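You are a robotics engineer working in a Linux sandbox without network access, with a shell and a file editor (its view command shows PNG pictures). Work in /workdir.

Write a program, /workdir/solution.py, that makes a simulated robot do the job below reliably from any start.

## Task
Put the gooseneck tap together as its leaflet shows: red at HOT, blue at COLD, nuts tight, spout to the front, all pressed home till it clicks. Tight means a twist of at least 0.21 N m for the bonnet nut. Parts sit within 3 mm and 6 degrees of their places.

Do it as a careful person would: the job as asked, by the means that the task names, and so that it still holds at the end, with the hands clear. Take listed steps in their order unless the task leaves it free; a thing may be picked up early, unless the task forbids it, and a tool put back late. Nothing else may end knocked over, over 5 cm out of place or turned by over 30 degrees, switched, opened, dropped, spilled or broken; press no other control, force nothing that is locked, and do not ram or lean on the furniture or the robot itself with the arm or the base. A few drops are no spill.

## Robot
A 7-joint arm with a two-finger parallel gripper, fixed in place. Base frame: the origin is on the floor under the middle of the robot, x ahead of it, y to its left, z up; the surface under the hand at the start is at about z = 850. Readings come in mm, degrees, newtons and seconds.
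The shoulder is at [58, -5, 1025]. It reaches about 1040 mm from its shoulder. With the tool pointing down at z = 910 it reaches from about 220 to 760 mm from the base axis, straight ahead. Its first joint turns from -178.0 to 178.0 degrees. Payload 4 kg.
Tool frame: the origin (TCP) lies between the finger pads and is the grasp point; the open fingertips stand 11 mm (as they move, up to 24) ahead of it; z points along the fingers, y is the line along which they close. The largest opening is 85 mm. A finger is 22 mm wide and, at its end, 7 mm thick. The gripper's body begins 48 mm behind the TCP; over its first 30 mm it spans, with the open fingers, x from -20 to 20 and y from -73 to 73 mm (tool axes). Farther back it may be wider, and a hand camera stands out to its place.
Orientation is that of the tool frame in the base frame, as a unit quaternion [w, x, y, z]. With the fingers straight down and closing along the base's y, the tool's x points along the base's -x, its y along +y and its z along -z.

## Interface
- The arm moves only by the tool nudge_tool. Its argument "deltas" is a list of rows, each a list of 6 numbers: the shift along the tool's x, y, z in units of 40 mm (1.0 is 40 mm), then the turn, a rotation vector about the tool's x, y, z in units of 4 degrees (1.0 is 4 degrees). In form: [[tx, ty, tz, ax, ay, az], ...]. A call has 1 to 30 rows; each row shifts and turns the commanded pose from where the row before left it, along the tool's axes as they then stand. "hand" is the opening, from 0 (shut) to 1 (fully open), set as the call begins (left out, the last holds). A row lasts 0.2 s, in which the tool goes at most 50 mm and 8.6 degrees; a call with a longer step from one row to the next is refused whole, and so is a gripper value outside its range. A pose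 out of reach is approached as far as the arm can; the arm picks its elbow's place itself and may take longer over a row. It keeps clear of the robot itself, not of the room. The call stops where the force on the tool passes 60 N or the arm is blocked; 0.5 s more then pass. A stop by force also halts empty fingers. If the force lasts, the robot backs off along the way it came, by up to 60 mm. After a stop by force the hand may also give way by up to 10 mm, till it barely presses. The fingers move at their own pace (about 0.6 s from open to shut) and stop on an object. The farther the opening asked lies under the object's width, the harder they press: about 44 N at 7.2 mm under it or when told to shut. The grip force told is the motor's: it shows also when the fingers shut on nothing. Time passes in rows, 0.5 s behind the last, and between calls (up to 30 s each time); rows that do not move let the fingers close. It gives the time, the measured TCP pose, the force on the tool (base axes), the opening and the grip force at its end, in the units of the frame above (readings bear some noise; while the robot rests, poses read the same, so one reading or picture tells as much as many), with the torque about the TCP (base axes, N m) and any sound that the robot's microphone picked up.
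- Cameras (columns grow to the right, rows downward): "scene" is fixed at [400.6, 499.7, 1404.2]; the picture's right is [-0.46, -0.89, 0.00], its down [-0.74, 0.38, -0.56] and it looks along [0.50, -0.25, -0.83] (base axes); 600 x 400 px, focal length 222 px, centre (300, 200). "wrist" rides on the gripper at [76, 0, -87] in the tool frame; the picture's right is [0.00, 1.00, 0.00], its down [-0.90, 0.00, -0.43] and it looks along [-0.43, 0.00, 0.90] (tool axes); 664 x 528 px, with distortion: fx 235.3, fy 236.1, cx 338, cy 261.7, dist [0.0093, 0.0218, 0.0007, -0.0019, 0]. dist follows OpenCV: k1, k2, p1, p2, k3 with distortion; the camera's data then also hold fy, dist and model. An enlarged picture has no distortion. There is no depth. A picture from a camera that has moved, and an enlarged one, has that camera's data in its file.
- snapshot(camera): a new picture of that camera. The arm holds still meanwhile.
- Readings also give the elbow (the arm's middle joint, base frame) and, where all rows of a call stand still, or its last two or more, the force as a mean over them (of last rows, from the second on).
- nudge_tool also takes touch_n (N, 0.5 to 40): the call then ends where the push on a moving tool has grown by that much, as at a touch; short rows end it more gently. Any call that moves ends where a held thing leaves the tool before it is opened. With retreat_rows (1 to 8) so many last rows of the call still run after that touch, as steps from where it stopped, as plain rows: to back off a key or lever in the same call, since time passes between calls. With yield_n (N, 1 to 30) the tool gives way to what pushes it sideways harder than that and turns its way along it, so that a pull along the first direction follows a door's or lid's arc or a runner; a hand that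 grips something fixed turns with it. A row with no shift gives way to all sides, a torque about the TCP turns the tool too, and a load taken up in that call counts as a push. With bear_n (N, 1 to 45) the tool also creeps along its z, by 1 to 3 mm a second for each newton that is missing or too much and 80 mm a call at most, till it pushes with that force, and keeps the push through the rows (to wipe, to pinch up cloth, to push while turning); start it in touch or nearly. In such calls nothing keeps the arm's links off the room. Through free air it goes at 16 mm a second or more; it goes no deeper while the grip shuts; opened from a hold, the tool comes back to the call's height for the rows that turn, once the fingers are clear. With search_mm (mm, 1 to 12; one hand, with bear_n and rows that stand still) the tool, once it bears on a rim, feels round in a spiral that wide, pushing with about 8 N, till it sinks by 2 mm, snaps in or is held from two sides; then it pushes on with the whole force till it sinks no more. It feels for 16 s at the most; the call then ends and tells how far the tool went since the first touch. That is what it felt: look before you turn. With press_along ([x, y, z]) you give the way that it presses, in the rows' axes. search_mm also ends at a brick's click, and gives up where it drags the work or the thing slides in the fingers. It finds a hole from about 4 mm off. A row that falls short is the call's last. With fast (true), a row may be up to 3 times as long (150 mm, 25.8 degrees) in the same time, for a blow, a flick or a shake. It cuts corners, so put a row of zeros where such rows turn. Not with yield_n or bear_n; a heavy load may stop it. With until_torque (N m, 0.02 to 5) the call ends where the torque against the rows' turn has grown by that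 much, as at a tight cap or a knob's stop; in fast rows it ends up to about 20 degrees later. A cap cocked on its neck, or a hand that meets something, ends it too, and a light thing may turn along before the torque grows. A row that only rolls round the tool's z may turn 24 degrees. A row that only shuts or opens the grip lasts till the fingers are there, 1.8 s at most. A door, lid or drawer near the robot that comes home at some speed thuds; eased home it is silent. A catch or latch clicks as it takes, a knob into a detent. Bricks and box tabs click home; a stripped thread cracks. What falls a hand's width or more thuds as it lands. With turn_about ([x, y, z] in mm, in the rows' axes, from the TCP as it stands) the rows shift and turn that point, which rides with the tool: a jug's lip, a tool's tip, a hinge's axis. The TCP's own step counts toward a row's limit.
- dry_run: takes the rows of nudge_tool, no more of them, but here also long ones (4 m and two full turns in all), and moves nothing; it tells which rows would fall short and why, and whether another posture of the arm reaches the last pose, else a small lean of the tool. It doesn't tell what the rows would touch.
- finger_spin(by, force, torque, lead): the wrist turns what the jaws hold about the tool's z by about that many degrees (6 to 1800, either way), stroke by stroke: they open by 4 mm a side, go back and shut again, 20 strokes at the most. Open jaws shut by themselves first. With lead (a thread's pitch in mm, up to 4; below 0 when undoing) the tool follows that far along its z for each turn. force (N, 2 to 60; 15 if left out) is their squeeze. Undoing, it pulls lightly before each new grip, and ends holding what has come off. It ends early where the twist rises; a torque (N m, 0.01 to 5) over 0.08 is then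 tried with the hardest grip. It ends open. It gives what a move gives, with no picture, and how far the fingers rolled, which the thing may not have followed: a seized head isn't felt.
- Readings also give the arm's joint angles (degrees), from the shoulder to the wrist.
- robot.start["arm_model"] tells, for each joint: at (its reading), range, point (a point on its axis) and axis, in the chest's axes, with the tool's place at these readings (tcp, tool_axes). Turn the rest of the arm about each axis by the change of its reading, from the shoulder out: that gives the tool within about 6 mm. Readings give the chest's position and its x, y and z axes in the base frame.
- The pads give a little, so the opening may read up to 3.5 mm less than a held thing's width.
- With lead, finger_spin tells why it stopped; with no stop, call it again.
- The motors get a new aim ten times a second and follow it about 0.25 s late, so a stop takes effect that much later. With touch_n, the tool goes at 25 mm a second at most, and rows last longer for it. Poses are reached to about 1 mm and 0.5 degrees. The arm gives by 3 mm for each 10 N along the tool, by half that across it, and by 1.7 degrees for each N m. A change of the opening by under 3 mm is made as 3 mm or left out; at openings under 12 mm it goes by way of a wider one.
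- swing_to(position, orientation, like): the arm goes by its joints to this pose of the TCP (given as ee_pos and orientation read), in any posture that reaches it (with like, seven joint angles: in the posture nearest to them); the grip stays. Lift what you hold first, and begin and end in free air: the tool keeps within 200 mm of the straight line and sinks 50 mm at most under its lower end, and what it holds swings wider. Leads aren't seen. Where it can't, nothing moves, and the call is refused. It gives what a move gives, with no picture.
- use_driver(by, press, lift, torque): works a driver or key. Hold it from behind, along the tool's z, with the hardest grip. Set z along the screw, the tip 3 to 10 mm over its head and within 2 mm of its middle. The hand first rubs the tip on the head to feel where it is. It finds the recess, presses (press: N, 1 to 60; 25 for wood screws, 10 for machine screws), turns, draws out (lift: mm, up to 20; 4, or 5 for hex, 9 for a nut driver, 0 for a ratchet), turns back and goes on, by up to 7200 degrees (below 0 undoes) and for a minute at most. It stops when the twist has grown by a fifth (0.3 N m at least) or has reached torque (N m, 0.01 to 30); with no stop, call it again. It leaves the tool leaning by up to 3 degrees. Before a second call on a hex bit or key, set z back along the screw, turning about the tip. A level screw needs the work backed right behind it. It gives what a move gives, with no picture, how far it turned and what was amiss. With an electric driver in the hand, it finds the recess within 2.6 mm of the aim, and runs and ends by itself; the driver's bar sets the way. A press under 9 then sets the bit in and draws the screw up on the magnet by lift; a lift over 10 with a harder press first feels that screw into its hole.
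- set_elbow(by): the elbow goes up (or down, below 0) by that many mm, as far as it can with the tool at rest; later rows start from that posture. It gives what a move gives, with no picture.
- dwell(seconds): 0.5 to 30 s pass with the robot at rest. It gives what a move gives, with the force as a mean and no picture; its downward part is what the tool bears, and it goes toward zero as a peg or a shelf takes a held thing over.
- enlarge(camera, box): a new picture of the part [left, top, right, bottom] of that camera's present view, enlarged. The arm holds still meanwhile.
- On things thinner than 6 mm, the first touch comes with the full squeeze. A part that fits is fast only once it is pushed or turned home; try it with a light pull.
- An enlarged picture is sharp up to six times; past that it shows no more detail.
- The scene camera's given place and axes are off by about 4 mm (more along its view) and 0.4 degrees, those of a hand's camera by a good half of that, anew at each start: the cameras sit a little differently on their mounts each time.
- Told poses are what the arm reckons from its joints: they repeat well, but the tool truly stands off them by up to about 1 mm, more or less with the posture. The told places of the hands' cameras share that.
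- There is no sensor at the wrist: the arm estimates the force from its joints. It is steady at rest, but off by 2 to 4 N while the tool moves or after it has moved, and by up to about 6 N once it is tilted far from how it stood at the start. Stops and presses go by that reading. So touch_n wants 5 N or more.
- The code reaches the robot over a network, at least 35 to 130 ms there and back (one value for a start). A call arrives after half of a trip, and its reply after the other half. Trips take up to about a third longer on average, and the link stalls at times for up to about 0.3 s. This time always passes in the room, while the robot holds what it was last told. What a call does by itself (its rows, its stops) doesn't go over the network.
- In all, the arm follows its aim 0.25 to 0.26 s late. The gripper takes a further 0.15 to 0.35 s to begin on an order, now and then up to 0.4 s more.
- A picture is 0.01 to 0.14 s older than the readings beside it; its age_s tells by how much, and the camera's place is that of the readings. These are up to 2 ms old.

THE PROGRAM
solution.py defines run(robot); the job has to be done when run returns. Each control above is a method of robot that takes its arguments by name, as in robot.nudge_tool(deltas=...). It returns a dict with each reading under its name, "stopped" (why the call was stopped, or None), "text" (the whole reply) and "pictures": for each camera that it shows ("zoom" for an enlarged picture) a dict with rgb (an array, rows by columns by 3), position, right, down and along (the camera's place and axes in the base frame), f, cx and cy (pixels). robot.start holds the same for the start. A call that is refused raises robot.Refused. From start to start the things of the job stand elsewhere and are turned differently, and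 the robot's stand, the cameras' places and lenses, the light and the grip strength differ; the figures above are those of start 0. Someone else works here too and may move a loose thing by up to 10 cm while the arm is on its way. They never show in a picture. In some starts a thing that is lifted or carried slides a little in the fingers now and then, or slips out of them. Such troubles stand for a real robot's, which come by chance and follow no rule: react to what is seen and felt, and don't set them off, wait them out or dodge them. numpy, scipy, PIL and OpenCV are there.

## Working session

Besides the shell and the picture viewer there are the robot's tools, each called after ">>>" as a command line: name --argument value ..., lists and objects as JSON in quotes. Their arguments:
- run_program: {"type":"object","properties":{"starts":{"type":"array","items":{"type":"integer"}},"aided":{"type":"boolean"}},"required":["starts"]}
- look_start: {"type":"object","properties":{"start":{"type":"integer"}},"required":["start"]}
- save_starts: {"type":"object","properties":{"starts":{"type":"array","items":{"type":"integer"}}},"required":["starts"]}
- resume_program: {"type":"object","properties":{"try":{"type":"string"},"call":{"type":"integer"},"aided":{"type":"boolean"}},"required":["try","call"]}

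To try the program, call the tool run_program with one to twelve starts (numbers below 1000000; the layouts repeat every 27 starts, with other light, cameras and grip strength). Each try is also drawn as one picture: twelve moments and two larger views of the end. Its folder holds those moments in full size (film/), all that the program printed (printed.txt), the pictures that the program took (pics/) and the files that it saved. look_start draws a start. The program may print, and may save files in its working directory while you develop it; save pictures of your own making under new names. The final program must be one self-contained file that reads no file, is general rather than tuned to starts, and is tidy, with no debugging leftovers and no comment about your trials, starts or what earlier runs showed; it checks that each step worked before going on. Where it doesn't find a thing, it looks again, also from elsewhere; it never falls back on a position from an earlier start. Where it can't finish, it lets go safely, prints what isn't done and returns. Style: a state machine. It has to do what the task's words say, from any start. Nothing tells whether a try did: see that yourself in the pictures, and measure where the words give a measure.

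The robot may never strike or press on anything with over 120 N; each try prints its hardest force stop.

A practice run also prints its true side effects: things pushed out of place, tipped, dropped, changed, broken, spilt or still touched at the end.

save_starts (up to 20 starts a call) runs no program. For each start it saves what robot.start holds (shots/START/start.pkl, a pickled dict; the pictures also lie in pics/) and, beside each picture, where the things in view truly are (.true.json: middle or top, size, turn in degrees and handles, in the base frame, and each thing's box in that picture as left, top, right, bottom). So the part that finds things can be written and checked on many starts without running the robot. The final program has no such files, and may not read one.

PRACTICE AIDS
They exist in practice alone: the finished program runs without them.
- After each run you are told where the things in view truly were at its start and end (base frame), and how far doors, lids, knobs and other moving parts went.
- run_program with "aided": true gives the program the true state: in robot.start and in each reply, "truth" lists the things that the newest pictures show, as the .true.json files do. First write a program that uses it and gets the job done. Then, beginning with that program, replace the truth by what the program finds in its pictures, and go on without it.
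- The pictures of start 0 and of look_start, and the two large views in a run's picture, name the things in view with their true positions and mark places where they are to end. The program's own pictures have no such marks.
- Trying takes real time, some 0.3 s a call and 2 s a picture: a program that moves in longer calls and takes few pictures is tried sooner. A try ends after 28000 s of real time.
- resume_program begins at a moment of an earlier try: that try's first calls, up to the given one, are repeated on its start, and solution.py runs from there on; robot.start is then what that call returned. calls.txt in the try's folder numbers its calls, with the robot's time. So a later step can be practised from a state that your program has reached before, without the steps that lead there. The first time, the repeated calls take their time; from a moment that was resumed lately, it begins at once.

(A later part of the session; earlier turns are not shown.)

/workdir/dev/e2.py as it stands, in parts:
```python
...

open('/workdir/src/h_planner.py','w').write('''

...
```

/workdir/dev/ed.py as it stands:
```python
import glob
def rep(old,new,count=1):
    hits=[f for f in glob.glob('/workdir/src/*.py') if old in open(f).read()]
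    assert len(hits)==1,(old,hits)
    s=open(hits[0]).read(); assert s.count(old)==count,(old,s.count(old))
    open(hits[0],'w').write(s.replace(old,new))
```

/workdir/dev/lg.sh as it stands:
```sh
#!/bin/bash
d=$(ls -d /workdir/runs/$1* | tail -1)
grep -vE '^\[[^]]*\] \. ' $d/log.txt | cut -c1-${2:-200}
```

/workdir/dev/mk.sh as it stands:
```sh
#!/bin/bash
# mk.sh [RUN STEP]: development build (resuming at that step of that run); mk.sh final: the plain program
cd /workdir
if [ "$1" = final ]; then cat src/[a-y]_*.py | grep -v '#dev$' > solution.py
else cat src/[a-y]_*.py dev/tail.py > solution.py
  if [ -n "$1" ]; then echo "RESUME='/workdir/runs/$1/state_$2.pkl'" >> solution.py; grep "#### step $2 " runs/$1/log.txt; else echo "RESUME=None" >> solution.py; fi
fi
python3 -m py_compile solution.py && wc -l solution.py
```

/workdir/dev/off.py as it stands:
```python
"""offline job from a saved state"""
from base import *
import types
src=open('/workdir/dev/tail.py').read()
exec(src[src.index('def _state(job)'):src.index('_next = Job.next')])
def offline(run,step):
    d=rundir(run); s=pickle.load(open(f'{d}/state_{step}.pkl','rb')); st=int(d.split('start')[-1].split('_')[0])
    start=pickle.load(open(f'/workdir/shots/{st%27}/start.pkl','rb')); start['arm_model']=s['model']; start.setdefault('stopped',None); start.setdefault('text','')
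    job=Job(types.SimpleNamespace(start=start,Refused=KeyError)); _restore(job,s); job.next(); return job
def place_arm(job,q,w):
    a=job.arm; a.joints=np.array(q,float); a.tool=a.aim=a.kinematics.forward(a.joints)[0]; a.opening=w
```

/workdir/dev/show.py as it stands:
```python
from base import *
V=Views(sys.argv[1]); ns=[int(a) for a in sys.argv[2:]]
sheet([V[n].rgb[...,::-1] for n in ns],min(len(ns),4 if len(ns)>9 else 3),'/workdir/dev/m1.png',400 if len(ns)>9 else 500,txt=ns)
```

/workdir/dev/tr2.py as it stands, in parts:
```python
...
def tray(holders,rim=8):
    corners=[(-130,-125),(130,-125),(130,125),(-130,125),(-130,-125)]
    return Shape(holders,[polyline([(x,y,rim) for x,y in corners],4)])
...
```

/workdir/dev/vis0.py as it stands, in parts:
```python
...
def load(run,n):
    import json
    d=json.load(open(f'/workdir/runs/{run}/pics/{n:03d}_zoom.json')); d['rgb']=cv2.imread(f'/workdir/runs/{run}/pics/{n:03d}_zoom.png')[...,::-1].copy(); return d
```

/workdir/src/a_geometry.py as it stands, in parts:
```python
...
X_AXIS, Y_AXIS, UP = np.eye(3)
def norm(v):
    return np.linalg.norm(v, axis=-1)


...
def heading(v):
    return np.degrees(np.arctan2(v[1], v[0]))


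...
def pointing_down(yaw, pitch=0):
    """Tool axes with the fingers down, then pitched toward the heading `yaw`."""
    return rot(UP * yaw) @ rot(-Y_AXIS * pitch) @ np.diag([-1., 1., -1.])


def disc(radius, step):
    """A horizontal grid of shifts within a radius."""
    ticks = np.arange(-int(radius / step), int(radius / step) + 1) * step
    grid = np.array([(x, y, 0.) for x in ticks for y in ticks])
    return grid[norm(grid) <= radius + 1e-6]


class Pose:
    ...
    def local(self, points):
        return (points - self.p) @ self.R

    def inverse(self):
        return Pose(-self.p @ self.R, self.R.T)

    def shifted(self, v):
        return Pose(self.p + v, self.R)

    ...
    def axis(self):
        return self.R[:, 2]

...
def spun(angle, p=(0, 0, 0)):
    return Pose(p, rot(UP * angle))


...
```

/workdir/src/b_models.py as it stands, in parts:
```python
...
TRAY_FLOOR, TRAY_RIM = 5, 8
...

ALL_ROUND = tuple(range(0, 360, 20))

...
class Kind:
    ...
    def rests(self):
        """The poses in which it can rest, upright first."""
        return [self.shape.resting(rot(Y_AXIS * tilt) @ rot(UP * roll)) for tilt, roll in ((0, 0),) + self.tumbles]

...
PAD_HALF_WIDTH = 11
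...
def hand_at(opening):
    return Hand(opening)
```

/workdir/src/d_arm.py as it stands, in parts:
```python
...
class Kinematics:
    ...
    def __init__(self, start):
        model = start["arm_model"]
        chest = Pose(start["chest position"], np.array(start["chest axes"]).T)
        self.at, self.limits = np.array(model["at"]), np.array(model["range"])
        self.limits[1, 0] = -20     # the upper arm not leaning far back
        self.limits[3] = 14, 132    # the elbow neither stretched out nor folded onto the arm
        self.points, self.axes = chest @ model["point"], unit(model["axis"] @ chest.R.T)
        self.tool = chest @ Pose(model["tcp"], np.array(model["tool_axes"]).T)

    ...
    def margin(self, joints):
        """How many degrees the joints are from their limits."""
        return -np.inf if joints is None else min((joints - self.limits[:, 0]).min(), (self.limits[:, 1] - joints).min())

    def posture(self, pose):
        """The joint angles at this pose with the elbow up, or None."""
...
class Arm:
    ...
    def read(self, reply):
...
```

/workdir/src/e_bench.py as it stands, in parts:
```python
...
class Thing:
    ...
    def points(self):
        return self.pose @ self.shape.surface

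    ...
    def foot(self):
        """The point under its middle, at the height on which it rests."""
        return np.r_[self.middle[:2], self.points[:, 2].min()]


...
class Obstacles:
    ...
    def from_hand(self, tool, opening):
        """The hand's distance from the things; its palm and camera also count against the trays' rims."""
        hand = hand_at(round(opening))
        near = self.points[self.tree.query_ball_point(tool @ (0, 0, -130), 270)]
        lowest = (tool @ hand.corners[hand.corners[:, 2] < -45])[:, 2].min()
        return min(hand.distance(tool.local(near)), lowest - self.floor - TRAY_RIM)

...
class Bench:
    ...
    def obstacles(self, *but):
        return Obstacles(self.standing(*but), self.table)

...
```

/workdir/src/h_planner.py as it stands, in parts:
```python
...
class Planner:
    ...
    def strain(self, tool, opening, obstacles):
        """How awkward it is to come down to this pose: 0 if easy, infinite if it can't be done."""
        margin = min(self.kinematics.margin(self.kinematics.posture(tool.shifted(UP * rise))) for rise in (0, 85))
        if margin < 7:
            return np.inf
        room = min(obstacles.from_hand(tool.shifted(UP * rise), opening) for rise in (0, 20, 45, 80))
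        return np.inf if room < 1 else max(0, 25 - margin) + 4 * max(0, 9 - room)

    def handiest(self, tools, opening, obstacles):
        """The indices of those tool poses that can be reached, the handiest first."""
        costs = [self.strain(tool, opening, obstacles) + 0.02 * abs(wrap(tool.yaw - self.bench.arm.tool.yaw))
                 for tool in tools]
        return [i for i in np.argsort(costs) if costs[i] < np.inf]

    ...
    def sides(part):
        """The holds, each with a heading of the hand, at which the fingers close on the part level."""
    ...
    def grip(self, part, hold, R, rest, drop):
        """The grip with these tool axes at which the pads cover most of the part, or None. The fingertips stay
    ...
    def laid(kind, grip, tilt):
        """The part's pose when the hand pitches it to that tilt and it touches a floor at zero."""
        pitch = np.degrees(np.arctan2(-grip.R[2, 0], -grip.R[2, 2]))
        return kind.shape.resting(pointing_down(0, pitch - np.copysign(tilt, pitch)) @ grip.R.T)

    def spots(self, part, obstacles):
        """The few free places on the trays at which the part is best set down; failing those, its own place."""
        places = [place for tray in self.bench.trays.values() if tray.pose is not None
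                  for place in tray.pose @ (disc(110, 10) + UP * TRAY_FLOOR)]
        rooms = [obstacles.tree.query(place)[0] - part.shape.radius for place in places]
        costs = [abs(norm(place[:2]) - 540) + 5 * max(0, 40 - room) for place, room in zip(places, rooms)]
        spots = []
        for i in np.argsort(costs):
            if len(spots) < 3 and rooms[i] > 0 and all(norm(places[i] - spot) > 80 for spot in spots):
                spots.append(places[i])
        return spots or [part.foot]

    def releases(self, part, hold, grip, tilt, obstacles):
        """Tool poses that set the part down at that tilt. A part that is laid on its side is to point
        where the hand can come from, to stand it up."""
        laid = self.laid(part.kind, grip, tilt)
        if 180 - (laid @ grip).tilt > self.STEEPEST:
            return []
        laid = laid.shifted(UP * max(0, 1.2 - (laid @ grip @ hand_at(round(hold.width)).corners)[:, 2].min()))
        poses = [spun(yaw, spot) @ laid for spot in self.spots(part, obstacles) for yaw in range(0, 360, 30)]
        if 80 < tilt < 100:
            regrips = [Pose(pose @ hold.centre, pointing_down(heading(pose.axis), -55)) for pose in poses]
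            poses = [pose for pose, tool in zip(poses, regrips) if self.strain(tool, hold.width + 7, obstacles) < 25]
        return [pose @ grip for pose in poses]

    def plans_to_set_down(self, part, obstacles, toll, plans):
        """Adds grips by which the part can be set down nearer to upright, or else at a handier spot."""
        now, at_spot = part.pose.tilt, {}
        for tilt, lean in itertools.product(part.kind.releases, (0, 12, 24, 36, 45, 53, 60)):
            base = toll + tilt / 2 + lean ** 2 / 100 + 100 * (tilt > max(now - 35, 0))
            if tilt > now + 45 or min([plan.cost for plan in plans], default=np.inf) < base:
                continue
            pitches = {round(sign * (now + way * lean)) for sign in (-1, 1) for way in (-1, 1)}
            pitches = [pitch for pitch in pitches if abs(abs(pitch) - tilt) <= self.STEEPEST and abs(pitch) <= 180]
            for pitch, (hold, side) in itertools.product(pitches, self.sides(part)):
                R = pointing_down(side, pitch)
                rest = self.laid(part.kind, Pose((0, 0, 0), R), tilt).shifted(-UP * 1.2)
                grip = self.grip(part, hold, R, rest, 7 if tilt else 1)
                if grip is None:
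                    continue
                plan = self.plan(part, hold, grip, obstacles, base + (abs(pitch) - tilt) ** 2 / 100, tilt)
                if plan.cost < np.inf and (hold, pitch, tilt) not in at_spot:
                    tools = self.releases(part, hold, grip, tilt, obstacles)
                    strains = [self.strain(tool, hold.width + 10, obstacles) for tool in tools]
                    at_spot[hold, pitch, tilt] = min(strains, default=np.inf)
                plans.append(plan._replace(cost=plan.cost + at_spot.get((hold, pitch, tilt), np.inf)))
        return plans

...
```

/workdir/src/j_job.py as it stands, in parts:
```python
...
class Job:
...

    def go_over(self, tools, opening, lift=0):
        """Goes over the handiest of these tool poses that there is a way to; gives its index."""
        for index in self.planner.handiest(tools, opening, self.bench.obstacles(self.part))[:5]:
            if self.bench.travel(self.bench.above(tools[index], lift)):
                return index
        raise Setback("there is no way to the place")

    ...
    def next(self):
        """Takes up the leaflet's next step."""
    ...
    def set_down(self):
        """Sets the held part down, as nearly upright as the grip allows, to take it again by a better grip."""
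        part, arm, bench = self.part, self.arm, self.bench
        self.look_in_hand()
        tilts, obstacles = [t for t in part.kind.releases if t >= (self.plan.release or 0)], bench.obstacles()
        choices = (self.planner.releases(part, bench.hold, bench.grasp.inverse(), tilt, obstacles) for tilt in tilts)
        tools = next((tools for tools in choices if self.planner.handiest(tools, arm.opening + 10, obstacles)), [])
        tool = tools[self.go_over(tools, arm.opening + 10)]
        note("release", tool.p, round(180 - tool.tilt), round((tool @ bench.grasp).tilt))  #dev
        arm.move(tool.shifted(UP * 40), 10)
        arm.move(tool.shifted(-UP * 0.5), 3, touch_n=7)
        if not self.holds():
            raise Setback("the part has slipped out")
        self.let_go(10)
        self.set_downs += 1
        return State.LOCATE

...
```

```bash
cd /workdir; dev/lg.sh 021_start32 170 | awk '/#### step 2/,0' | grep -v '== \|in hand\|still' | head -40; grep -n "force" runs/021_start31/log.txt | grep -v "changed by" | cut -c1-260 | head
```

```text
[89 559s] #### step 2 after call 89
[93 566s] confirm bonnet nut 0.8 [453.4 328.8 862.4] 3.0 0.0 | truth off [-0.6 0.8 0.4] yaw -117.0 tilt 0
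[95 571s] plan 13 [0. 0. 25.24] 90 0 43 None 0
[101 585s] !! SETBACK INSERT bonnet nut the arm was stopped on its way
[108 600s] confirm bonnet nut 0.57 [426.1 230.2 857.] 21.1 180.0 | truth off [-27.9 -97.8 -5.] yaw -117.0 tilt 0
[112 609s] confirm bonnet nut 0.6 [426. 230.4 857.] 21.0 180.0 | truth off [-28. -97.6 -5.] yaw -117.0 tilt 0
[114 619s] plan 241 [0. 0. -10.74] -90 180 43 180 0
[121 634s] release [439.38 321.54 879.97] 0 180
[129 647s] confirm bonnet nut 0.65 [439.5 321.1 861.7] 30.3 180.0 | truth off [-14.5 -6.9 -0.3] yaw -117.0 tilt 0
[131 657s] plan 240 [0. 0. -10.74] -90 180 43 180 0
[138 672s] release [438.92 321.82 890.04] 0 180
[146 686s] confirm bonnet nut 0.67 [438.8 321. 862.1] 30.1 180.0 | truth off [-15.2 -7. 0.1] yaw -117.0 tilt 0
[148 697s] plan 360 [0. 0. -10.74] -90 180 43 180 0
[155 712s] release [439.59 320.78 879.99] 0 180
[163 726s] confirm bonnet nut 0.65 [439.7 321.2 861.8] 30.4 180.0 | truth off [-14.3 -6.8 -0.2] yaw -117.0 tilt 0
[165 736s] plan 480 [0. 0. -10.74] -90 180 43 180 0
[172 751s] release [439.42 321.13 880.2] 0 180
[180 764s] confirm bonnet nut 0.65 [439.2 320.9 861.9] 29.7 180.0 | truth off [-14.8 -7.1 -0.1] yaw -117.0 tilt 0
[182 776s] plan 600 [0. 0. -10.74] -90 180 43 180 0
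[189 790s] release [439.33 321.35 880.33] 0 180
[197 802s] confirm bonnet nut 0.68 [439.6 321.3 862.4] 30.1 180.0 | truth off [-14.4 -6.7 0.4] yaw -117.0 tilt 0
[199 813s] plan 720 [0. 0. -10.74] -90 180 43 180 0
[206 827s] release [439.67 320.89 880.76] 0 180
[214 840s] confirm bonnet nut 0.68 [439.5 321.3 862.] 30.1 180.0 | truth off [-14.5 -6.7 -0.] yaw -117.0 tilt 0
[216 851s] plan 840 [0. 0. -10.74] -90 180 43 180 0
[223 866s] release [439.4 320.98 879.97] 0 180
[231 880s] confirm bonnet nut 0.66 [439.4 320.9 861.9] 29.8 180.0 | truth off [-14.6 -7.1 -0.1] yaw -117.0 tilt 0
[231 880s] !! SETBACK PICK bonnet nut the bonnet nut does not come to stand right
[240 894s] confirm bonnet nut 0.61 [439.5 320.8 861.6] 29.6 180.0 | truth off [-14.5 -7.2 -0.4] yaw -117.0 tilt 0
[240 894s] !! SETBACK PICK bonnet nut the bonnet nut does not come to stand right
[259 932s] find bonnet nut [(0.88, ([440., 321., 862.]), 180), (0.73, ([440., 321., 861.]), 0), (0.45, ([443., 316., 860.]), 0)]
[263 949s] confirm bonnet nut 0.65 [439.4 320.9 862.1] 29.8 180.0 | truth off [-14.6 -7.1 0.1] yaw -117.0 tilt 0
[263 949s] !! SETBACK PICK bonnet nut the bonnet nut does not come to stand right
[270 955s] confirm bonnet nut 0.66 [439.4 320.9 862.] 29.9 180.0 | truth off [-14.6 -7.1 -0.] yaw -117.0 tilt 0
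[270 955s] !! SETBACK PICK bonnet nut the bonnet nut does not come to stand right
[279 969s] confirm bonnet nut 0.61 [439.5 321.1 861.7] 29.4 180.0 | truth off [-14.5 -6.9 -0.3] yaw -117.0 tilt 0
[279 969s] !! SETBACK PICK bonnet nut the bonnet nut does not come to stand right
[298 1012s] find bonnet nut [(0.88, ([439., 321., 862.]), 180), (0.74, ([439., 321., 864.]), 0), (0.51, ([442., 317., 860.]), 0)]
[302 1026s] confirm bonnet nut 0.61 [439.7 320.9 861.6] 29.7 180.0 | truth off [-14.3 -7.1 -0.4] yaw -117.0 tilt 0
[302 1026s] !! SETBACK PICK bonnet nut the bonnet nut does not come to stand right
165:[106 662s] . finger {by: 1440, force: 15, torque: 0.3, lead: 1.6} p=[564.3 187.7 936.8] yaw=5 tilt=0.2 F=[-2.2 1.8 1.1] M=[-0.27 -0.12 -0.01] w=45.1/0.1 q=[44 41 45 78 -29 73 -173] ['fingers rolled: 1020.0', 'strokes: 6']
166:[107 693s] . finger {by: 1440, force: 15, torque: 0.3, lead: 1.6} p=[563.9 187.7 936.9] yaw=-244 tilt=0.1 F=[-1.8 0.7 -1.1] M=[-0.12 -0.3 -0.11] w=45.1/0.1 q=[30 36 17 77 -10 69 -76] the twist at the wrist rose to the torque asked for ['fingers rolled: 60.
214:[137 852s] . finger {by: 1440, force: 15, torque: 0.3, lead: 1.6} p=[471.2 230.1 938.6] yaw=-5 tilt=0.5 F=[-2.1 0.2 1.] M=[0.04 -0.4 0.1] w=45.1/0.1 q=[70 44 73 92 -43 77 -176] ['fingers rolled: 970.0', 'strokes: 6']
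215:[138 884s] . finger {by: 1440, force: 15, torque: 0.3, lead: 1.6} p=[471.2 229.4 938.5] yaw=-243 tilt=0.6 F=[-1.1 0.1 -0.5] M=[0.09 -0.25 -0.08] w=45.1/0.0 q=[52 30 36 92 -20 65 -75] the twist at the wrist rose to the torque asked for ['fingers rolled: 95.
727:[474 1671s] . nudge_ {deltas: 2, hand: 0.0} p=[430.6 72.1 885.8] yaw=-179 tilt=5.2 F=[-2.1 0.6 -0.4] M=[-0.07 -0.43 -0.1] w=9.5/39.5 q=[23 19 14 119 -6 38 -4] stopped in row 1: the force on the tool passed its limit at ['stops so far: 1, the hardest at 60 
```

```bash
cd /workdir; awk '/^\[20[3-9] /' runs/021_start30/log.txt | grep '\] \. ' | cut -c1-420;  dev/lg.sh 021_start31 170 | awk '/#### step 11/,0' | grep -v '== \|in hand' | head -24; awk '/^\[47[1-6] /' runs/021_start31/log.txt | grep '\] \. '| cut -c1-200; cd dev; python3 show.py 021_start30 200 201 213 215 218 220
```

```text
[203 1016s] . nudge_ {deltas: 4, touch_n: 8} p=[584.3 128. 995.2] yaw=-170 tilt=24.2 F=[2.3 -0.3 2.7] M=[0.07 0.43 -0.03] w=43.5/43.7 q=[17 19 3 99 1 38 -6] 
[204 1017s] . nudge_ {deltas: 2} p=[584.2 128.1 993.8] yaw=-170 tilt=24.2 F=[2.1 -0.5 2.6] M=[0.03 0.4 -0.02] w=43.5/43.3 q=[17 19 3 99 1 38 -6] 
[205 1022s] . nudge_ {deltas: 28, touch_n: 6} p=[584.9 128.1 958.3] yaw=-170 tilt=24.2 F=[2.3 -0.3 2.3] M=[0.05 0.34 0.] w=43.5/43.4 q=[17 21 3 103 1 32 -6] stopped in row 18: the force on the tool changed by as much 
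[206 1066s] . nudge_ {deltas: 4, bear_n: 12, search_mm: 4} p=[585. 129.1 926.7] yaw=-174 tilt=24.5 F=[-2.7 11.7 8.4] M=[-0.39 0.14 -0.18] w=43.5/43.1 q=[20 24 6 106 2 26 -11] ['the tool went since the first touch: [0.8, 1.2, -1.3]']
[207 1068s] . nudge_ {deltas: 2, touch_n: 6} p=[585. 129. 926.6] yaw=-174 tilt=24.5 F=[-5. 11.6 10.2] M=[-0.36 0.12 -0.16] w=43.5/43.2 q=[20 24 6 106 2 26 -11] 
[208 1072s] . nudge_ {deltas: 4, bear_n: 20.0} p=[585. 128.9 926.4] yaw=-174 tilt=24.8 F=[-6.7 10.3 19.] M=[-0.18 0.28 -0.11] w=43.5/43.6 q=[20 24 6 106 2 26 -10] 
[209 1075s] . nudge_ {deltas: 4, bear_n: 1.5} p=[585.6 125.6 927.2] yaw=-174 tilt=24.4 F=[0.2 8.8 1.7] M=[-0.28 0.01 -0.15] w=43.5/42.9 q=[20 24 6 106 2 26 -10] 
[400 1528s] #### step 11 after call 400
[405 1542s] confirm cold button 0.75 [522.8 -42.5 862.8] 0.0 0.0 | truth off [-0.2 0.5 0.8] yaw 98.0 tilt 0
[407 1548s] plan 23 [0. 0. 31.81] 80 0 31 None 0
[409 1550s] still cold button 0.69 [0. 0. 0.] [0.23 -0.19 -0.01] -0.0
[413 1558s] !! SETBACK INSERT cold button the arm was stopped on its way
[420 1564s] confirm cold button 0.0 [461.7 147.7 857.3] -0.0 0.0 | truth off [-61.3 190.7 -4.7] yaw 98.0 tilt 0
[424 1571s] find cold button [(0.67, ([436., 74., 857.]), 0), (0.6, ([436., 76., 859.]), 109), (0.57, ([436., 74., 857.]), 168)]
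[428 1579s] confirm cold button 0.46 [436.8 73.8 860.2] 0.6 170.0 | truth off [-86.2 116.8 -1.8] yaw 98.0 tilt 0
[430 1588s] plan 128 [-1.89 -10.73 -9.85] -100 134 31 90 39
[432 1590s] still cold button 0.2 [0. -4.5 0.] [0.09 -2.28 -0.1] -0.27
[432 1590s] !! SETBACK PICK cold button the cold button is not where it was
[441 1604s] confirm cold button 0.47 [435.7 73.7 860.4] -0.4 169.8 | truth off [-87.3 116.7 -1.6] yaw 98.0 tilt 0
[443 1616s] plan 134 [-5.45 -9.44 -9.85] -120 134 31 90 38
[445 1618s] still cold button 0.18 [-0.75 1.5 0.] [-0.08 0.78 0.03] 0.25
[445 1618s] !! SETBACK PICK cold button the cold button is not where it was
[464 1647s] find cold button [(0.48, ([437., 74., 858.]), 180), (0.47, ([436., 74., 855.]), 0), (0.35, ([438., 74., 858.]), 98)]
[468 1658s] confirm cold button 0.39 [436.9 73.7 856.4] 0.1 16.3 | truth off [-86.1 116.7 -5.6] yaw 98.0 tilt 0
[470 1666s] plan 63 [-3.27 0.06 33.49] -181 12 31 None 4
[472 1668s] still cold button 0.47 [0. -0.75 0.] [-0.11 -0.37 0.] 2.44
[474 1671s] !! SETBACK PICK cold button the fingers have not got the cold button
[481 1680s] confirm cold button 0.86 [447.8 73.3 858.6] -266.5 90.0 | truth off [-75.2 116.3 -3.4] yaw 98.0 tilt 0
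[483 1685s] plan 199 [-16.91 0. 10.4] -180 90 31 90 0
[485 1688s] still cold button 0.68 [-0.75 0. 0.] [-0.42 -0.17 0.] 0.37
[490 1696s] release [521.19 -139.3 881.3] 0 90
[471 1668s] . nudge_ {deltas: 13, touch_n: 8} p=[426.1 74. 904.8] yaw=-181 tilt=4.2 F=[-2.2 0. 1.8] M=[0.08 -0.29 -0.08] w=30.8/0.1 q=[24 17 15 117 -5 43 -7] 
[472 1668s] . picture [437. 74. 856.] 19 from [495. 72. 996.]
[473 1670s] . nudge_ {deltas: 7, touch_n: 8} p=[426.5 72.4 880.3] yaw=-179 tilt=4.2 F=[-0.3 0.1 0.5] M=[0.01 -0.2 0.03] w=30.8/0.0 q=[23 20 14 119 -6 38 -4] 
[474 1671s] . nudge_ {deltas: 2, hand: 0.0} p=[430.6 72.1 885.8] yaw=-179 tilt=5.2 F=[-2.1 0.6 -0.4] M=[-0.07 -0.43 -0.1] w=9.5/39.5 q=[23 19 14 119 -6 38 -4] stopped in row 1: the force on the tool p
[475 1671s] . nudge_ {deltas: 2} p=[430.6 72.1 886.] yaw=-179 tilt=5.3 F=[-2.1 0.6 -0.3] M=[-0.07 -0.45 -0.08] w=9.5/39.7 q=[23 19 14 119 -6 38 -4] ['stops so far: 1, the hardest at 60 N']
[476 1672s] . nudge_ {deltas: 2, hand: 0.29} p=[430.5 72. 885.9] yaw=-179 tilt=5.2 F=[-1.4 0.3 -0.7] M=[-0.08 -0.25 -0.02] w=25.2/0.0 q=[23 19 14 119 -6 38 -4] ['stops so far: 1, the hardest at 60 N']Traceback (most recent call last):
  File "/workdir/dev/show.py", line 3, in <module>
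    sheet([V[n].rgb[...,::-1] for n in ns],min(len(ns),4 if len(ns)>9 else 3),'/workdir/dev/m1.png',400 if len(ns)>9 else 500,txt=ns)
           ~^^^
  File "/workdir/dev/base.py", line 40, in __missing__
    v,f=s.info[n]; s[n]=View(dict(rgb=cv2.imread(f)[...,::-1].copy(),f=v['f'],cx=v['c'][0],cy=v['c'][1]),Pose(*v['camera']),[(hand_at(round(v['w'])),Pose(*v['tool']))]); s[n].tool=Pose(*v['tool']); s[n].point=v['point']; return s[n]
        ~~~~~~^^^
KeyError: 218
```

View /workdir/dev/m1.png

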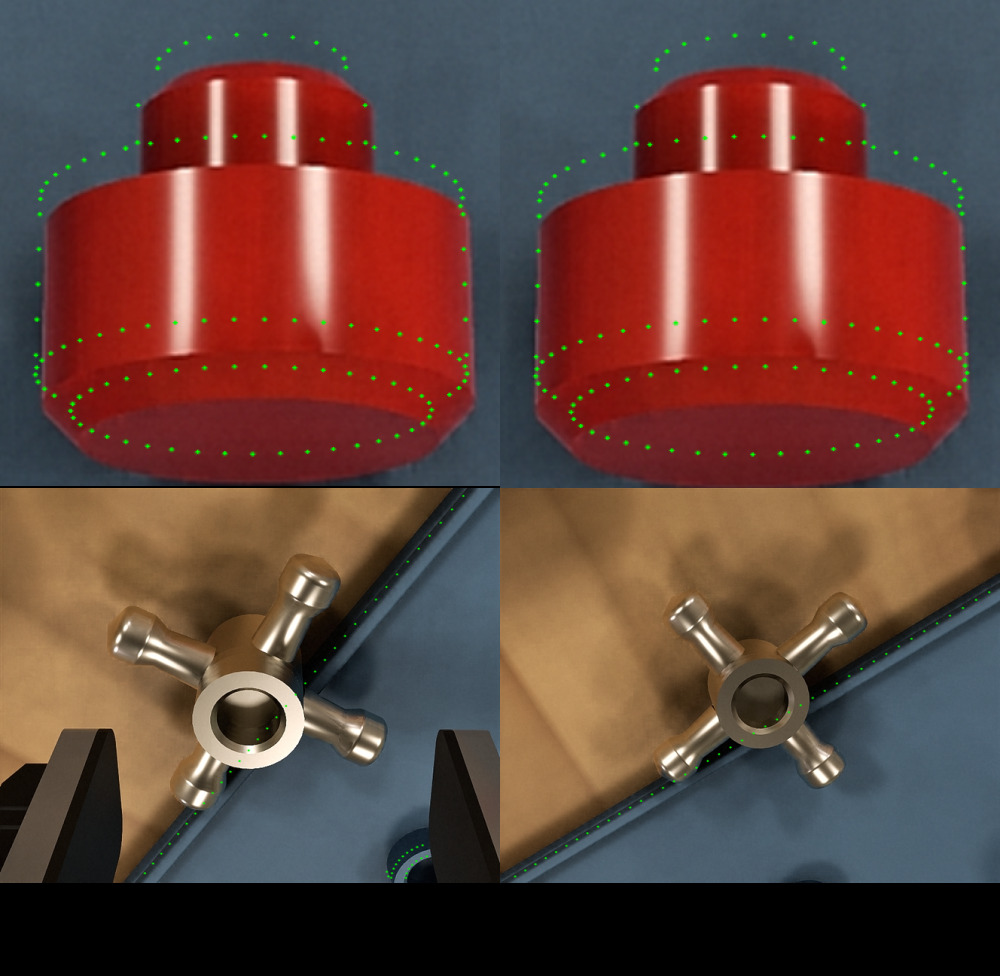

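```bash
cd /workdir/dev; grep -E '^\[2(1[0-9]|20) .*picture' ../runs/021_start30/log.txt | cut -c1-20; python3 show.py 021_start30 200 213 215; cp m1.png m2.png; python3 show.py 021_start31 426 428 472; python3 -c "
import cv2,numpy as np
a,b=cv2.imread('m2.png'),cv2.imread('m1.png'); w=min(a.shape[1],b.shape[1]); cv2.imwrite('m3.png',np.vstack([a[:,:w],b[:,:w]]))"
```

```text
[213 1083s] . pictur
[215 1085s] . pictur
[217 1094s] . pictur
[220 1100s] . pictur
```

View /workdir/dev/m3.png

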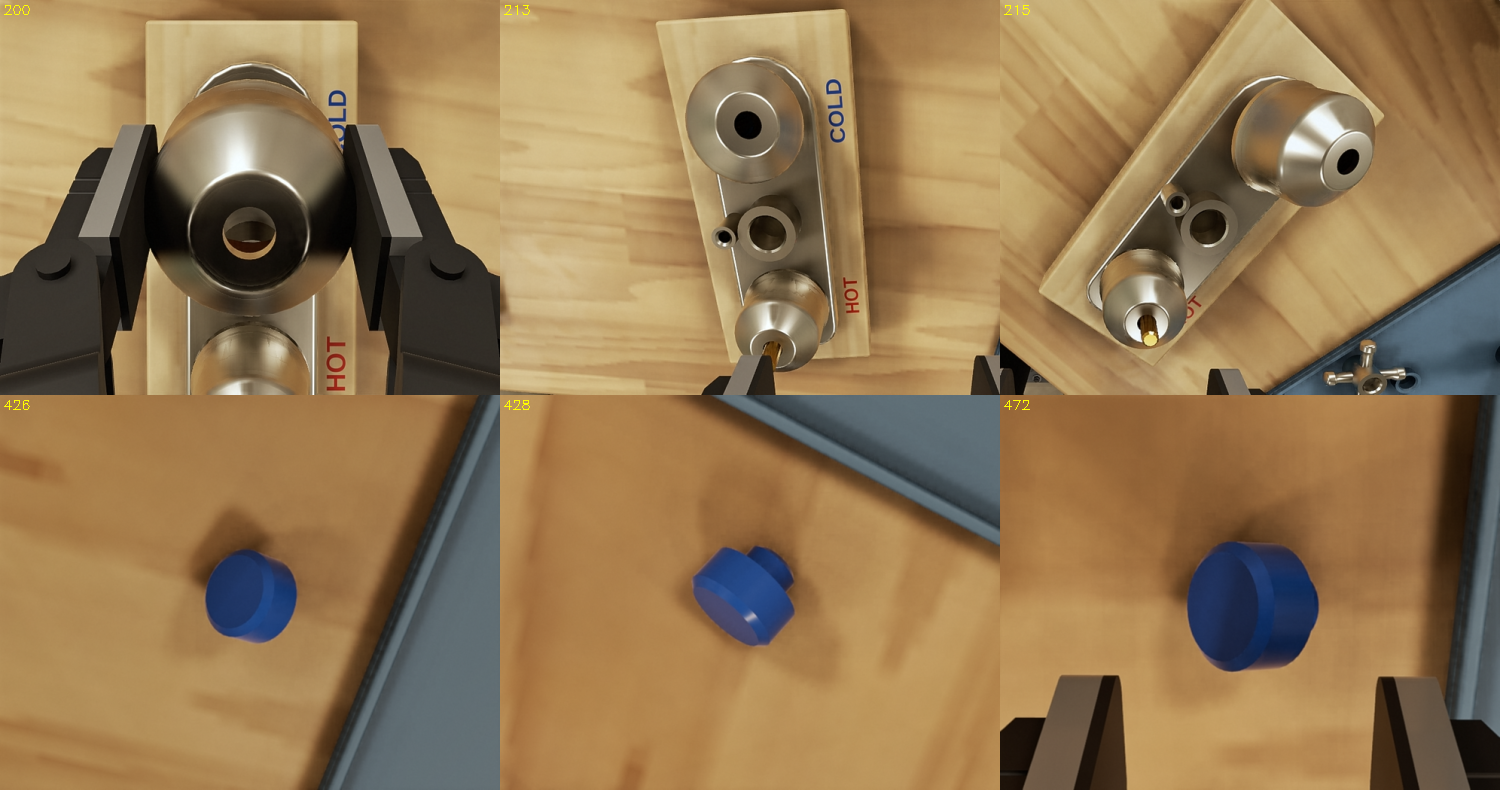

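```bash
cd /workdir; grep -nE '^ *20[3-9]|^ *21[01]' runs/021_start30/calls.txt | cut -c1-260; awk '/^\[21[01] /' runs/021_start30/log.txt | grep '\] \. ' | cut -c1-220; cat > solution.py <<'EOF'
import numpy as np
def run(robot):
    def show(tag,o):
        t=robot.snapshot(camera='wrist')
        b=[(x['centre'],x.get('tilt')) for x in t['truth'] if 'bell' in x['name'] and x['centre'][0]>560 and x['centre'][1]<200] if isinstance(t['truth'],list) else t['truth']
        print(tag,o['ee_pos'],o['contact_force'],o['gripper_width'],(o.get('stopped') or '')[:30],b)
    show('start',robot.start)
    from scipy.spatial.transform import Rotation
    w,x,y,z=robot.start['orientation']; R=Rotation.from_quat([x,y,z,w]).as_matrix()
    o=robot.nudge_tool(deltas=[[0]*6]*4,bear_n=12,search_mm=4,press_along=(-R[2]).tolist()); show('search',o)
    o=robot.nudge_tool(deltas=[[0]*6]*4,bear_n=20,press_along=(-R[2]).tolist()); show('press',o)
    o=robot.nudge_tool(deltas=[[0]*6]*4,bear_n=1.5,press_along=(-R[2]).tolist()); show('ease',o)
    o=robot.nudge_tool(deltas=[[0]*6]*2,hand=.6); show('open',o)
    w,x,y,z=o['orientation']; R=Rotation.from_quat([x,y,z,w]).as_matrix()
    for k in range(3):
        o=robot.nudge_tool(deltas=[list(R[2]*12/40)+[0,0,0]]); show('up',o)
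EOF
```

```text
203:203 584.0 s nudge_tool
204:204 585.0 s nudge_tool
205:205 589.1 s nudge_tool
206:206 608.1 s nudge_tool
207:207 609.1 s nudge_tool
208:208 610.5 s nudge_tool
209:209 611.9 s nudge_tool
210:210 613.7 s nudge_tool
211:211 615.1 s nudge_tool
[210 1077s] . nudge_ {deltas: 2, hand: 0.6} p=[585.5 125.8 926.9] yaw=-174 tilt=24.3 F=[0.6 1.7 1.3] M=[-0.22 0.01 -0.16] w=51.2/0.0 q=[20 24 6 106 2 26 -10] 
[211 1080s] . nudge_ {deltas: 4} p=[587.6 119.7 961.5] yaw=-174 tilt=24.3 F=[1.7 1.3 2.3] M=[-0.24 0.27 -0.18] w=51.2/0.0 q=[19 21 6 102 2 32 -10] 
```

>>> resume_program --try "021_start30" --call 205 --aided true

```text
start 30: the program ran to its end; ended at 616 s after 15 calls; force stops 0; side effects: none; picture: runs/022_start30/film.png
truly, at the start (base frame, mm): tap body middle [536.0, 119.0, 885.0], turned 10.0 degrees; hot cartridge middle [523.0, 391.0, 886.0], turned 162.0 degrees; bell cover middle [661.0, 332.0, 877.0], turned -148.0 degrees; cold cartridge middle [430.0, 326.0, 881.0], turned 82.0 degrees; bell cover middle [609.0, 511.0, 877.0], turned -88.0 degrees; drain pull rod middle [530.0, 507.0, 894.0], turned -91.0 degrees; bonnet nut middle [566.0, 361.0, 862.0], turned -91.0 degrees; cross handle middle [528.0, -264.0, 867.0], turned -164.0 degrees; hot button middle [462.0, -256.0, 862.0], turned 0.0 degrees; bonnet nut middle [585.0, 433.0, 862.0], turned -19.0 degrees; cross handle middle [546.0, -53.0, 867.0], turned 52.0 degrees; cold button middle [427.0, -165.0, 866.0], turned -82.0 degrees; gooseneck spout middle [630.0, -153.0, 924.0], turned -3.0 degrees
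truly, at the end (base frame, mm): tap body middle [536.0, 119.0, 885.0], turned 10.0 degrees; bell cover middle [486.0, 111.0, 914.0], turned -39.0 degrees; cold cartridge middle [587.0, 128.0, 923.0], turned 10.0 degrees; bell cover middle [586.0, 127.0, 914.0], turned -100.0 degrees; drain pull rod middle [529.0, 507.0, 894.0], turned -91.0 degrees; cross handle middle [546.0, -53.0, 867.0], turned 52.0 degrees; gooseneck spout middle [630.0, -153.0, 924.0], turned -3.0 degrees; gooseneck tap leaflet middle [813.0, 141.0, 983.0], turned -90.0 degrees; tap trim tray middle [551.0, -165.0, 863.0], turned -93.0 degrees; tap parts tray middle [567.0, 436.0, 864.0], turned -91.0 degrees; nail lamp middle [1000.0, 135.0, 903.0], turned -90.0 degrees
truly, parts that move: saturday lid of the weekly pill box turns from 0 (shut) to 120 (open) degrees: -0 at the start, -0 to -0 on the way, -0 at the end; friday lid of the weekly pill box turns from 0 (shut) to 120 (open) degrees: -0 at the start, -0 to -0 on the way, -0 at the end
start [584.9, 128.1, 958.4] [2.3, -0.3, 2.3] 43.5 stopped in row 18: the force o [([587.0, 128.0, 945.0], 2)]
search [585.2, 127.7, 926.9] [1.9, -1.5, 11.8] 43.5  [([587.0, 127.0, 914.0], 0)]
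press [585.3, 127.7, 926.8] [-1.1, -1.8, 19.5] 43.5  [([588.0, 127.0, 914.0], 0)]
ease [584.0, 127.5, 928.1] [2.0, -0.2, 2.1] 43.5  [([586.0, 127.0, 916.0], 1)]
open [584.0, 127.4, 928.3] [1.4, -0.1, 2.8] 51.2  [([586.0, 127.0, 914.0], 0)]
up [583.5, 127.3, 941.2] [1.8, -0.3, 1.2] 51.2  [([586.0, 127.0, 914.0], 0)]
up [583.7, 127.0, 951.9] [1.5, 0.7, 1.6] 51.2  [([586.0, 127.0, 914.0], 0)]
up [584.0, 127.2, 965.2] [2.5, -0.9, 2.5] 51.2  [([586.0, 127.0, 914.0], 0)]
```

```bash
cd /workdir; dev/mk.sh >/dev/null; cd dev; cat > t10.py <<'EOF'
from off import *
def table(job,part,tilt,pitches):
  P=job.planner; obs=job.bench.obstacles(part)
  for hold in part.kind.holds:
   for pitch in pitches:
    out=[]
    for side in hold.sides:
        R=pointing_down(side,pitch); rest=P.laid(part.kind,Pose((0,0,0),R),tilt).shifted(-UP*1.2)
        g=P.grip(part,hold,R,rest,7)
        if g is None: out.append('g'); continue
        t=part.pose@g; m=min(P.kinematics.margin(P.kinematics.posture(t.shifted(UP*r))) for r in (0,85)); room=min(obs.from_hand(t.shifted(UP*r),hold.width+7) for r in (0,20,45,80))
        out.append(f'{max(m,-9):.0f}/{room:.0f}'); gg=g
    print(hold.width,pitch,*out, len(P.releases(part,hold,gg,tilt,obs)) if set(out)!={'g'} else '')
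job=offline('021_start34',11); part=job.part; part.upright=False
part.pose=Pose((337.8,-34.9,850))@part.kind.rests[2]
table(job,part,180,(180,168,156,-168,-156))
job=offline('021_start32',2); part=job.part; part.upright=False
part.pose=spun(30,(439.4,320.9,855))@part.kind.rests[2]
table(job,part,90,(144,135,127,120,-144,-135))
EOF
python3 t10.py; cd ..; grep -h "confirm" runs/019*/log.txt runs/02[01]*/log.txt | sed -e 's/^\[[^]]*\] confirm //' | awk '{k=$1" "$2; s=$3; if($1=="spout"){k=$1;s=$2}; b=int(s*20)/20; h[k]=h[k]" "s} END{for(k in h){n=split(h[k],a," "); asort(a); o=""; for(i=1;i<=n;i++) if(a[i]>0.25 && a[i]<0.62) o=o" "a[i]; print k,n,":",o}}' 2>/dev/null | cut -c1-400
```

```text
18 180 2/-13 2/-15 2/-14 2/-8 2/-5 1/-5 2/-9 2/-13 2/-9 2/-13 2/-15 2/-14 2/-8 2/-5 1/-5 2/-4 2/-6 2/-6 36
18 168 -0/-16 3/-15 10/-12 8/-6 5/-5 2/-3 -2/-6 -5/-6 -7/-7 -8/-13 -8/-14 -7/-16 -4/-15 -1/-12 3/-10 6/-11 9/-12 10/-14 36
18 156 -1/-16 1/-12 11/-11 15/-7 10/-4 3/-3 -4/-6 -9/-6 -9/-6 -9/-6 -9/-14 -9/-14 -9/-17 -2/-18 5/-24 11/-24 16/-25 9/-23 36
18 -168 -8/-13 -8/-14 -7/-16 -4/-15 -1/-12 3/-10 6/-22 9/-22 10/-18 11/-16 11/-15 10/-12 8/-6 5/-5 2/-3 -2/-6 -5/-6 -7/-7 36
18 -156 -9/-6 -9/-14 -9/-14 -9/-17 -2/-18 5/-24 11/-24 16/-25 20/-23 22/-16 21/-12 19/-11 15/-7 10/-4 3/-3 -4/-6 -9/-6 -9/-6 36
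30 144 5/15 39/9 5/15 14/16 31/15 -4/15 4
30 135 -6/7 39/1 -2/11 9/16 25/11 -9/12 2
30 127 -9/-11 35/-4 -8/8 6/16 20/0 -9/0 1
30 120 -9/-27 30/-11 -9/4 4/12 15/-2 -9/-6 1
30 -144 14/16 31/15 -4/14 5/15 39/9 5/15 2
30 -135 9/9 25/9 -9/9 -6/7 39/-3 -2/9 2
34.4 144 -7/6 24/15 19/10 3/18 32/12 11/16 4
34.4 135 -9/-1 17/7 16/10 -5/17 31/8 1/4 2
34.4 127 -9/-5 11/-4 13/10 -9/11 32/6 -7/-6 0
34.4 120 -9/-11 6/-20 12/9 -9/6 27/3 -9/-13 0
34.4 -144 3/18 32/12 11/-1 -7/-5 24/15 19/10 2
34.4 -135 -5/9 31/8 1/-1 -9/-12 17/7 16/6 2
hot button 38 :  0.35 0.38
cold button 42 :  0.3 0.39 0.46 0.47
pull rod 23 :  0.27 0.28 0.3 0.32 0.32 0.32 0.34 0.34 0.34 0.46 0.49 0.58 0.59 0.6
cold cartridge 14 : 
tap body 155 :  0.48 0.5 0.5 0.5 0.5 0.51 0.51 0.51 0.52 0.52 0.53 0.53 0.53 0.53 0.53 0.53 0.54 0.54 0.54 0.54 0.54 0.54 0.54 0.55 0.55 0.55 0.55 0.55 0.55 0.56 0.56 0.56 0.56 0.56 0.56 0.56 0.56 0.56 0.56 0.56 0.57 0.57 0.57 0.57 0.57 0.57 0.57 0.57 0.57 0.58 0.59 0.59 0.59 0.59 0.6 0.6 0.6 0.6 0.6 0.61 0.61 0.61 0.61 0.61
hot cartridge 14 :  0.55 0.56 0.6 0.6 0.61
spout 10 : 
cross handle 27 :  0.33 0.49 0.55 0.6 0.6
bell cover 68 :  0.26 0.26 0.28 0.29 0.3 0.31 0.31 0.33 0.37 0.37 0.37 0.37 0.38 0.39 0.45 0.52 0.53 0.54 0.55 0.56 0.57 0.58 0.58 0.58 0.58 0.58 0.58 0.59 0.59 0.59 0.59 0.59 0.59 0.59 0.59 0.59 0.6 0.6 0.6 0.6 0.61 0.61 0.61 0.61 0.61
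bonnet nut 49 :  0.32 0.52 0.57 0.6 0.61 0.61 0.61
```

```bash
cd /workdir/dev; cat > /tmp/e.py <<'EOF'
from ed import rep
rep('''    def grip(self, part, hold, R, rest, drop):
        """The grip with these tool axes at which the pads cover most of the part, or None. The fingertips stay
        off the surface it lies on, and reach at most `drop` under zero when it is brought to the pose `rest`."""
''','''    def grip(self, part, hold, R, rest, drop, obstacles):
        """The grip with these tool axes at which the pads cover most of the part, or None. The fingertips stay off the
        surface it lies on and off its neighbours, and reach at most `drop` under zero when it is brought to `rest`."""
''')
rep('''        allowed = (under <= drop + 0.01) & ((part.pose @ corners)[..., 2].min(1) > part.foot[2] + 1.2)
''','''        floor = max(part.foot[2], self.bench.table)
        allowed = (under <= drop + 0.01) & ((part.pose @ corners)[..., 2].min(1) > floor + 1.2)
        near = (part.pose.local(obstacles.near(part.pose @ hold.centre, hold.width / 2 + 25)) - hold.centre) @ R
        x, _, z = near[np.abs(np.abs(near[:, 1]) - hold.width / 2 - 6) < 7].T
        allowed &= ~((np.abs(x + across[:, None]) < PAD_HALF_WIDTH + 3.5) & (z < depth[:, None] + 2.5)).any(1)
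''')
rep("Pose(-UP * hold.span[0]), 0)","Pose(-UP * hold.span[0]), 0, obstacles)")
rep("grip = self.grip(part, hold, R, rest, 7 if tilt else 1)","grip = self.grip(part, hold, R, rest, 7 if tilt else 1, obstacles)")
rep('''    def from_hand(self, tool, opening):
''','''    def near(self, point, radius):
        return self.points[self.tree.query_ball_point(point, radius)]

    def from_hand(self, tool, opening):
''')
rep("near = self.points[self.tree.query_ball_point(tool @ (0, 0, -130), 270)]","near = self.near(tool @ (0, 0, -130), 270)")
rep("tumbles=((90, 0), (180, 0)), releases=(0, 90, 180),","tumbles=((50.6, 0), (90, 0), (180, 0)), releases=(0, 90, 180),")
EOF
PYTHONPATH=. python3 /tmp/e.py; sed -i 's/g=P.grip(part,hold,R,rest,7)/g=P.grip(part,hold,R,rest,7,obs)/; s/rests\[2\]/rests[-1]/; s/^table(job,part,90.*//' t10.py; cat >> t10.py <<'EOF'
P=job.planner; obs=job.bench.obstacles(part); print(P.spots(part,obs))
for hold in part.kind.holds:
  for pitch in (144,135,-144,-135):
    R=pointing_down(hold.sides[1],pitch); rest=P.laid(part.kind,Pose((0,0,0),R),90).shifted(-UP*1.2)
    g=P.grip(part,hold,R,rest,7,obs); tools=P.releases(part,hold,g,90,obs)
    print(pitch,[(round(t.yaw),round(180-t.tilt),max(-9,P.kinematics.margin(P.kinematics.posture(t)))//1,round(obs.from_hand(t,hold.width+10))) for t in tools])
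pose=spun(0,P.spots(part,obs)[0])@part.kind.rests[1]
for yaw in range(0,360,30):
    t=Pose(pose@hold.centre,pointing_down(yaw,-55)); print(yaw,max(-9,P.kinematics.margin(P.kinematics.posture(t)))//1,round(obs.from_hand(t,41)),end=' | ')
EOF
python3 t10.py
```

```text
18 180 g g g g 2/-4 2/-4 1/-5 g g g g g g 2/-4 2/-4 1/2 g g 36
18 168 g g g g g g g g g g g g g g 3/-10 g g g 36
18 156 g g g g g g g g g g g g g g g g g g 
18 -168 g g g g g 3/-10 g g g g g g g g g g g g 36
18 -156 g g g g g g g g g g g g g g g g g g 
[array([ 498.76, -254.19,  855.02]), array([439.41, 320.93, 855.02]), array([479.  , 461.05, 855.02])]
144 [(-150, 54, np.float64(5.0), -39), (-120, 54, np.float64(32.0), -27), (-210, 54, np.float64(16.0), -3), (-90, 54, -9, -2)]
135 [(-150, 45, np.float64(15.0), -14), (-120, 45, np.float64(39.0), -31)]
-144 [(30, 54, np.float64(6.0), -41), (60, 54, np.float64(33.0), -28)]
-135 [(30, 45, np.float64(15.0), -14), (60, 45, np.float64(39.0), -31)]
144 [(-150, 54, np.float64(5.0), -39), (-120, 54, np.float64(32.0), -27), (-210, 54, np.float64(16.0), -3), (-90, 54, -9, -2)]
135 [(-150, 45, np.float64(15.0), -14), (-120, 45, np.float64(39.0), -31)]
-144 [(30, 54, np.float64(6.0), -41), (60, 54, np.float64(33.0), -28)]
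-135 [(30, 45, np.float64(15.0), -14), (60, 45, np.float64(39.0), -31)]
0 -9 -5 | 30 9.0 -35 | 60 35.0 -30 | 90 23.0 -10 | 120 -1.0 -2 | 150 -9 1 | 180 -1.0 1 | 210 23.0 3 | 240 34.0 3 | 270 9.0 2 | 300 -9 4 | 330 -9 9 | 
```

```bash
cd /workdir/dev; python3 -c "
import pickle; print(pickle.load(open('/workdir/shots/0/start.pkl','rb'))['arm_model']['range'])"; grep -h -o 'q=\[[^]]*\]' ../runs/0[012]*/log.txt | tr -d 'q=[]' | awk '{h[int($4/4)*4]++} END{for(k in h) if(k+0>=116) print k,h[k]}' | sort -n | tr '\n' ';'; grep -h 'q=\[[-0-9]* [-0-9]* [-0-9]* 13[3-9]\|q=\[[-0-9]* [-0-9]* [-0-9]* 14' ../runs/0[012]*/log.txt | sed -e 's/F=.*w=/w=/' | cut -c1-220 | awk 'NR%6==1' | head -12
```

```text
[[-175.0, 175.0], [-126.0, 126.0], [-175.0, 175.0], [2.0, 145.0], [-175.0, 175.0], [-117.0, 117.0], [-175.0, 175.0]]
116 150;120 87;124 7;128 2;
```

```bash
cd /workdir/dev; cat > /tmp/e.py <<'EOF'
from ed import rep
rep("self.limits[3] = 14, 132 ","self.limits[3] = 14, 140 ")
rep("ALL_ROUND = tuple(range(0, 360, 20))","ALL_ROUND = tuple(range(0, 360, 18))")
s=open('/workdir/src/h_planner.py').read()
a=s.index('    def spots('); b=s.index('    def plans_to_set_down')
s=s[:a]+'''    def spots(self, part, obstacles):
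        """The few free places, on the trays or between them, at which the part is best set down; or else its own."""
        trays = [tray.pose for tray in self.bench.trays.values() if tray.pose is not None]
        places = [place for tray in trays for place in tray @ (disc(110, 10) + UP * TRAY_FLOOR)]
        if len(trays) == 2:
            between = np.linspace(trays[0].p, trays[1].p, 40)[:, None] + np.outer(range(-70, 100, 15), X_AXIS)
            places += [place for place in between.reshape(-1, 3) if all(abs(tray.local(place)[0]) > 130 for tray in trays)]
        places = np.reshape(places, (-1, 3))
        room = obstacles.tree.query(places)[0] - part.shape.radius
        headroom = cKDTree(obstacles.points[obstacles.points[:, 2] > self.bench.table + 20, :2]).query(places[:, :2])[0]
        costs = np.abs(norm(places[:, :2]) - 520) / 2 + 5 * np.maximum(25 - room, 0) + 1.5 * np.maximum(130 - headroom, 0)
        spots = []
        for i in np.argsort(costs):
            if len(spots) < 5 and room[i] > 0 and all(norm(places[i] - spot) > 80 for spot in spots):
                spots.append(places[i])
        return spots or [part.foot]

    def releases(self, part, hold, grip, tilt, obstacles):
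        """The handiest tool poses that set the part down at that tilt, as (cost, pose). A part that is laid on its
        side is to point where the hand can come from, to stand it up."""
        laid, found = self.laid(part.kind, grip, tilt), []
        if 180 - (laid @ grip).tilt > self.STEEPEST:
            return []
        laid = laid.shifted(UP * max(0, 1.2 - (laid @ grip @ hand_at(round(hold.width)).corners)[:, 2].min()))
        for spot in self.spots(part, obstacles):
            for pose in (spun(yaw, spot) @ laid for yaw in range(0, 360, 30)):
                cost = self.strain(pose @ grip, hold.width + 10, obstacles)
                if cost < np.inf and 80 < tilt < 100:
                    leans = pointing_down(heading(pose.axis), -53), pointing_down(heading(-pose.axis), 36)
                    regrips = [Pose(pose @ hold.centre, R) @ Pose((0, 0, -14)) for R in leans]
                    cost += min(self.strain(tool, hold.width + 7, obstacles) for tool in regrips)
                found += [(cost, pose @ grip)] if cost < np.inf else []
            if sum(cost < 15 for cost, _ in found) > 3:
                break
        return sorted(found, key=lambda f: f[0])[:6]

'''+s[b:]
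open('/workdir/src/h_planner.py','w').write(s)
rep('''                    tools = self.releases(part, hold, grip, tilt, obstacles)
                    strains = [self.strain(tool, hold.width + 10, obstacles) for tool in tools]
                    at_spot[hold, pitch, tilt] = min(strains, default=np.inf)
''','''                    releases = self.releases(part, hold, grip, tilt, obstacles)
                    at_spot[hold, pitch, tilt] = releases[0][0] if releases else np.inf
''')
rep('''        tools = next((tools for tools in choices if self.planner.handiest(tools, arm.opening + 10, obstacles)), [])
        tool = tools[self.go_over(tools, arm.opening + 10)]
''','''        tools = [tool for _, tool in next(filter(None, choices), [])]
        tool = tools[self.go_over(tools)]
''')
rep('''    def go_over(self, tools, opening, lift=0):
        """Goes over the handiest of these tool poses that there is a way to; gives its index."""
        for index in self.planner.handiest(tools, opening, self.bench.obstacles(self.part))[:5]:
''','''    def go_over(self, tools, opening=None, lift=0):
        """Goes over the first of these tool poses that there is a way to, and gives its index. If the opening that the
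        hand is to have there is given, the handiest comes first."""
        obstacles = self.bench.obstacles(self.part)
        for index in range(len(tools)) if opening is None else self.planner.handiest(tools, opening, obstacles)[:5]:
''')
EOF
PYTHONPATH=. python3 /tmp/e.py; cat > p1.py <<'EOF'
"""chains of plans for tumbled parts"""
from off import *
def chain(job,part,pose):
    P=job.planner; part.pose=pose; part.upright=False; out=[]; t=time.time(); part.failed_grips=[]
    for n in range(6):
        plans=P.plans(part,job.seat,50+120*max(0,n-1))
        if not plans: out.append('NONE'); break
        p=plans[0]; out.append(f'{part.pose.tilt:.0f}>{p.release} c{p.cost:.0f} l{180-(part.pose@p.grip).tilt:.0f}')
        if p.release is None: break
        tool=P.releases(part,p.hold,p.grip,p.release,job.bench.obstacles(part))[0][1]
        q=tool@p.grip.inverse(); foot=np.r_[(q@part.shape.middle)[:2],(q@part.shape.surface)[:,2].min()]
        # settle into the nearest rest
        rest=min(part.kind.rests,key=lambda r:abs(r.tilt-q.tilt)+ (0 if r.tilt<q.tilt+8 else 20))
        best=max((spun(a)@rest for a in range(0,360,2)),key=lambda r:(r.axis@q.axis)+.01*max(np.trace((r@spun(k)).R.T@q.R) for k in range(0,360,part.kind.period or 360)))
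        part.pose=best.shifted(foot)
    else: out.append('LOOP')
    return ' | '.join(out)+f'  ({time.time()-t:.0f}s)'
if __name__=='__main__':
    job=offline('021_start34',11); print(chain(job,job.part,Pose((337.8,-34.9,850))@job.part.kind.rests[-1]))
    job=offline('021_start32',2); print(chain(job,job.part,spun(21,(426,230.4,850))@job.part.kind.rests[-1]))
EOF
python3 p1.py
```

```text
NONE  (1s)
180>90 c153 l36 | 90>45 c114 l24 | 0>None c13 l0  (14s)
```

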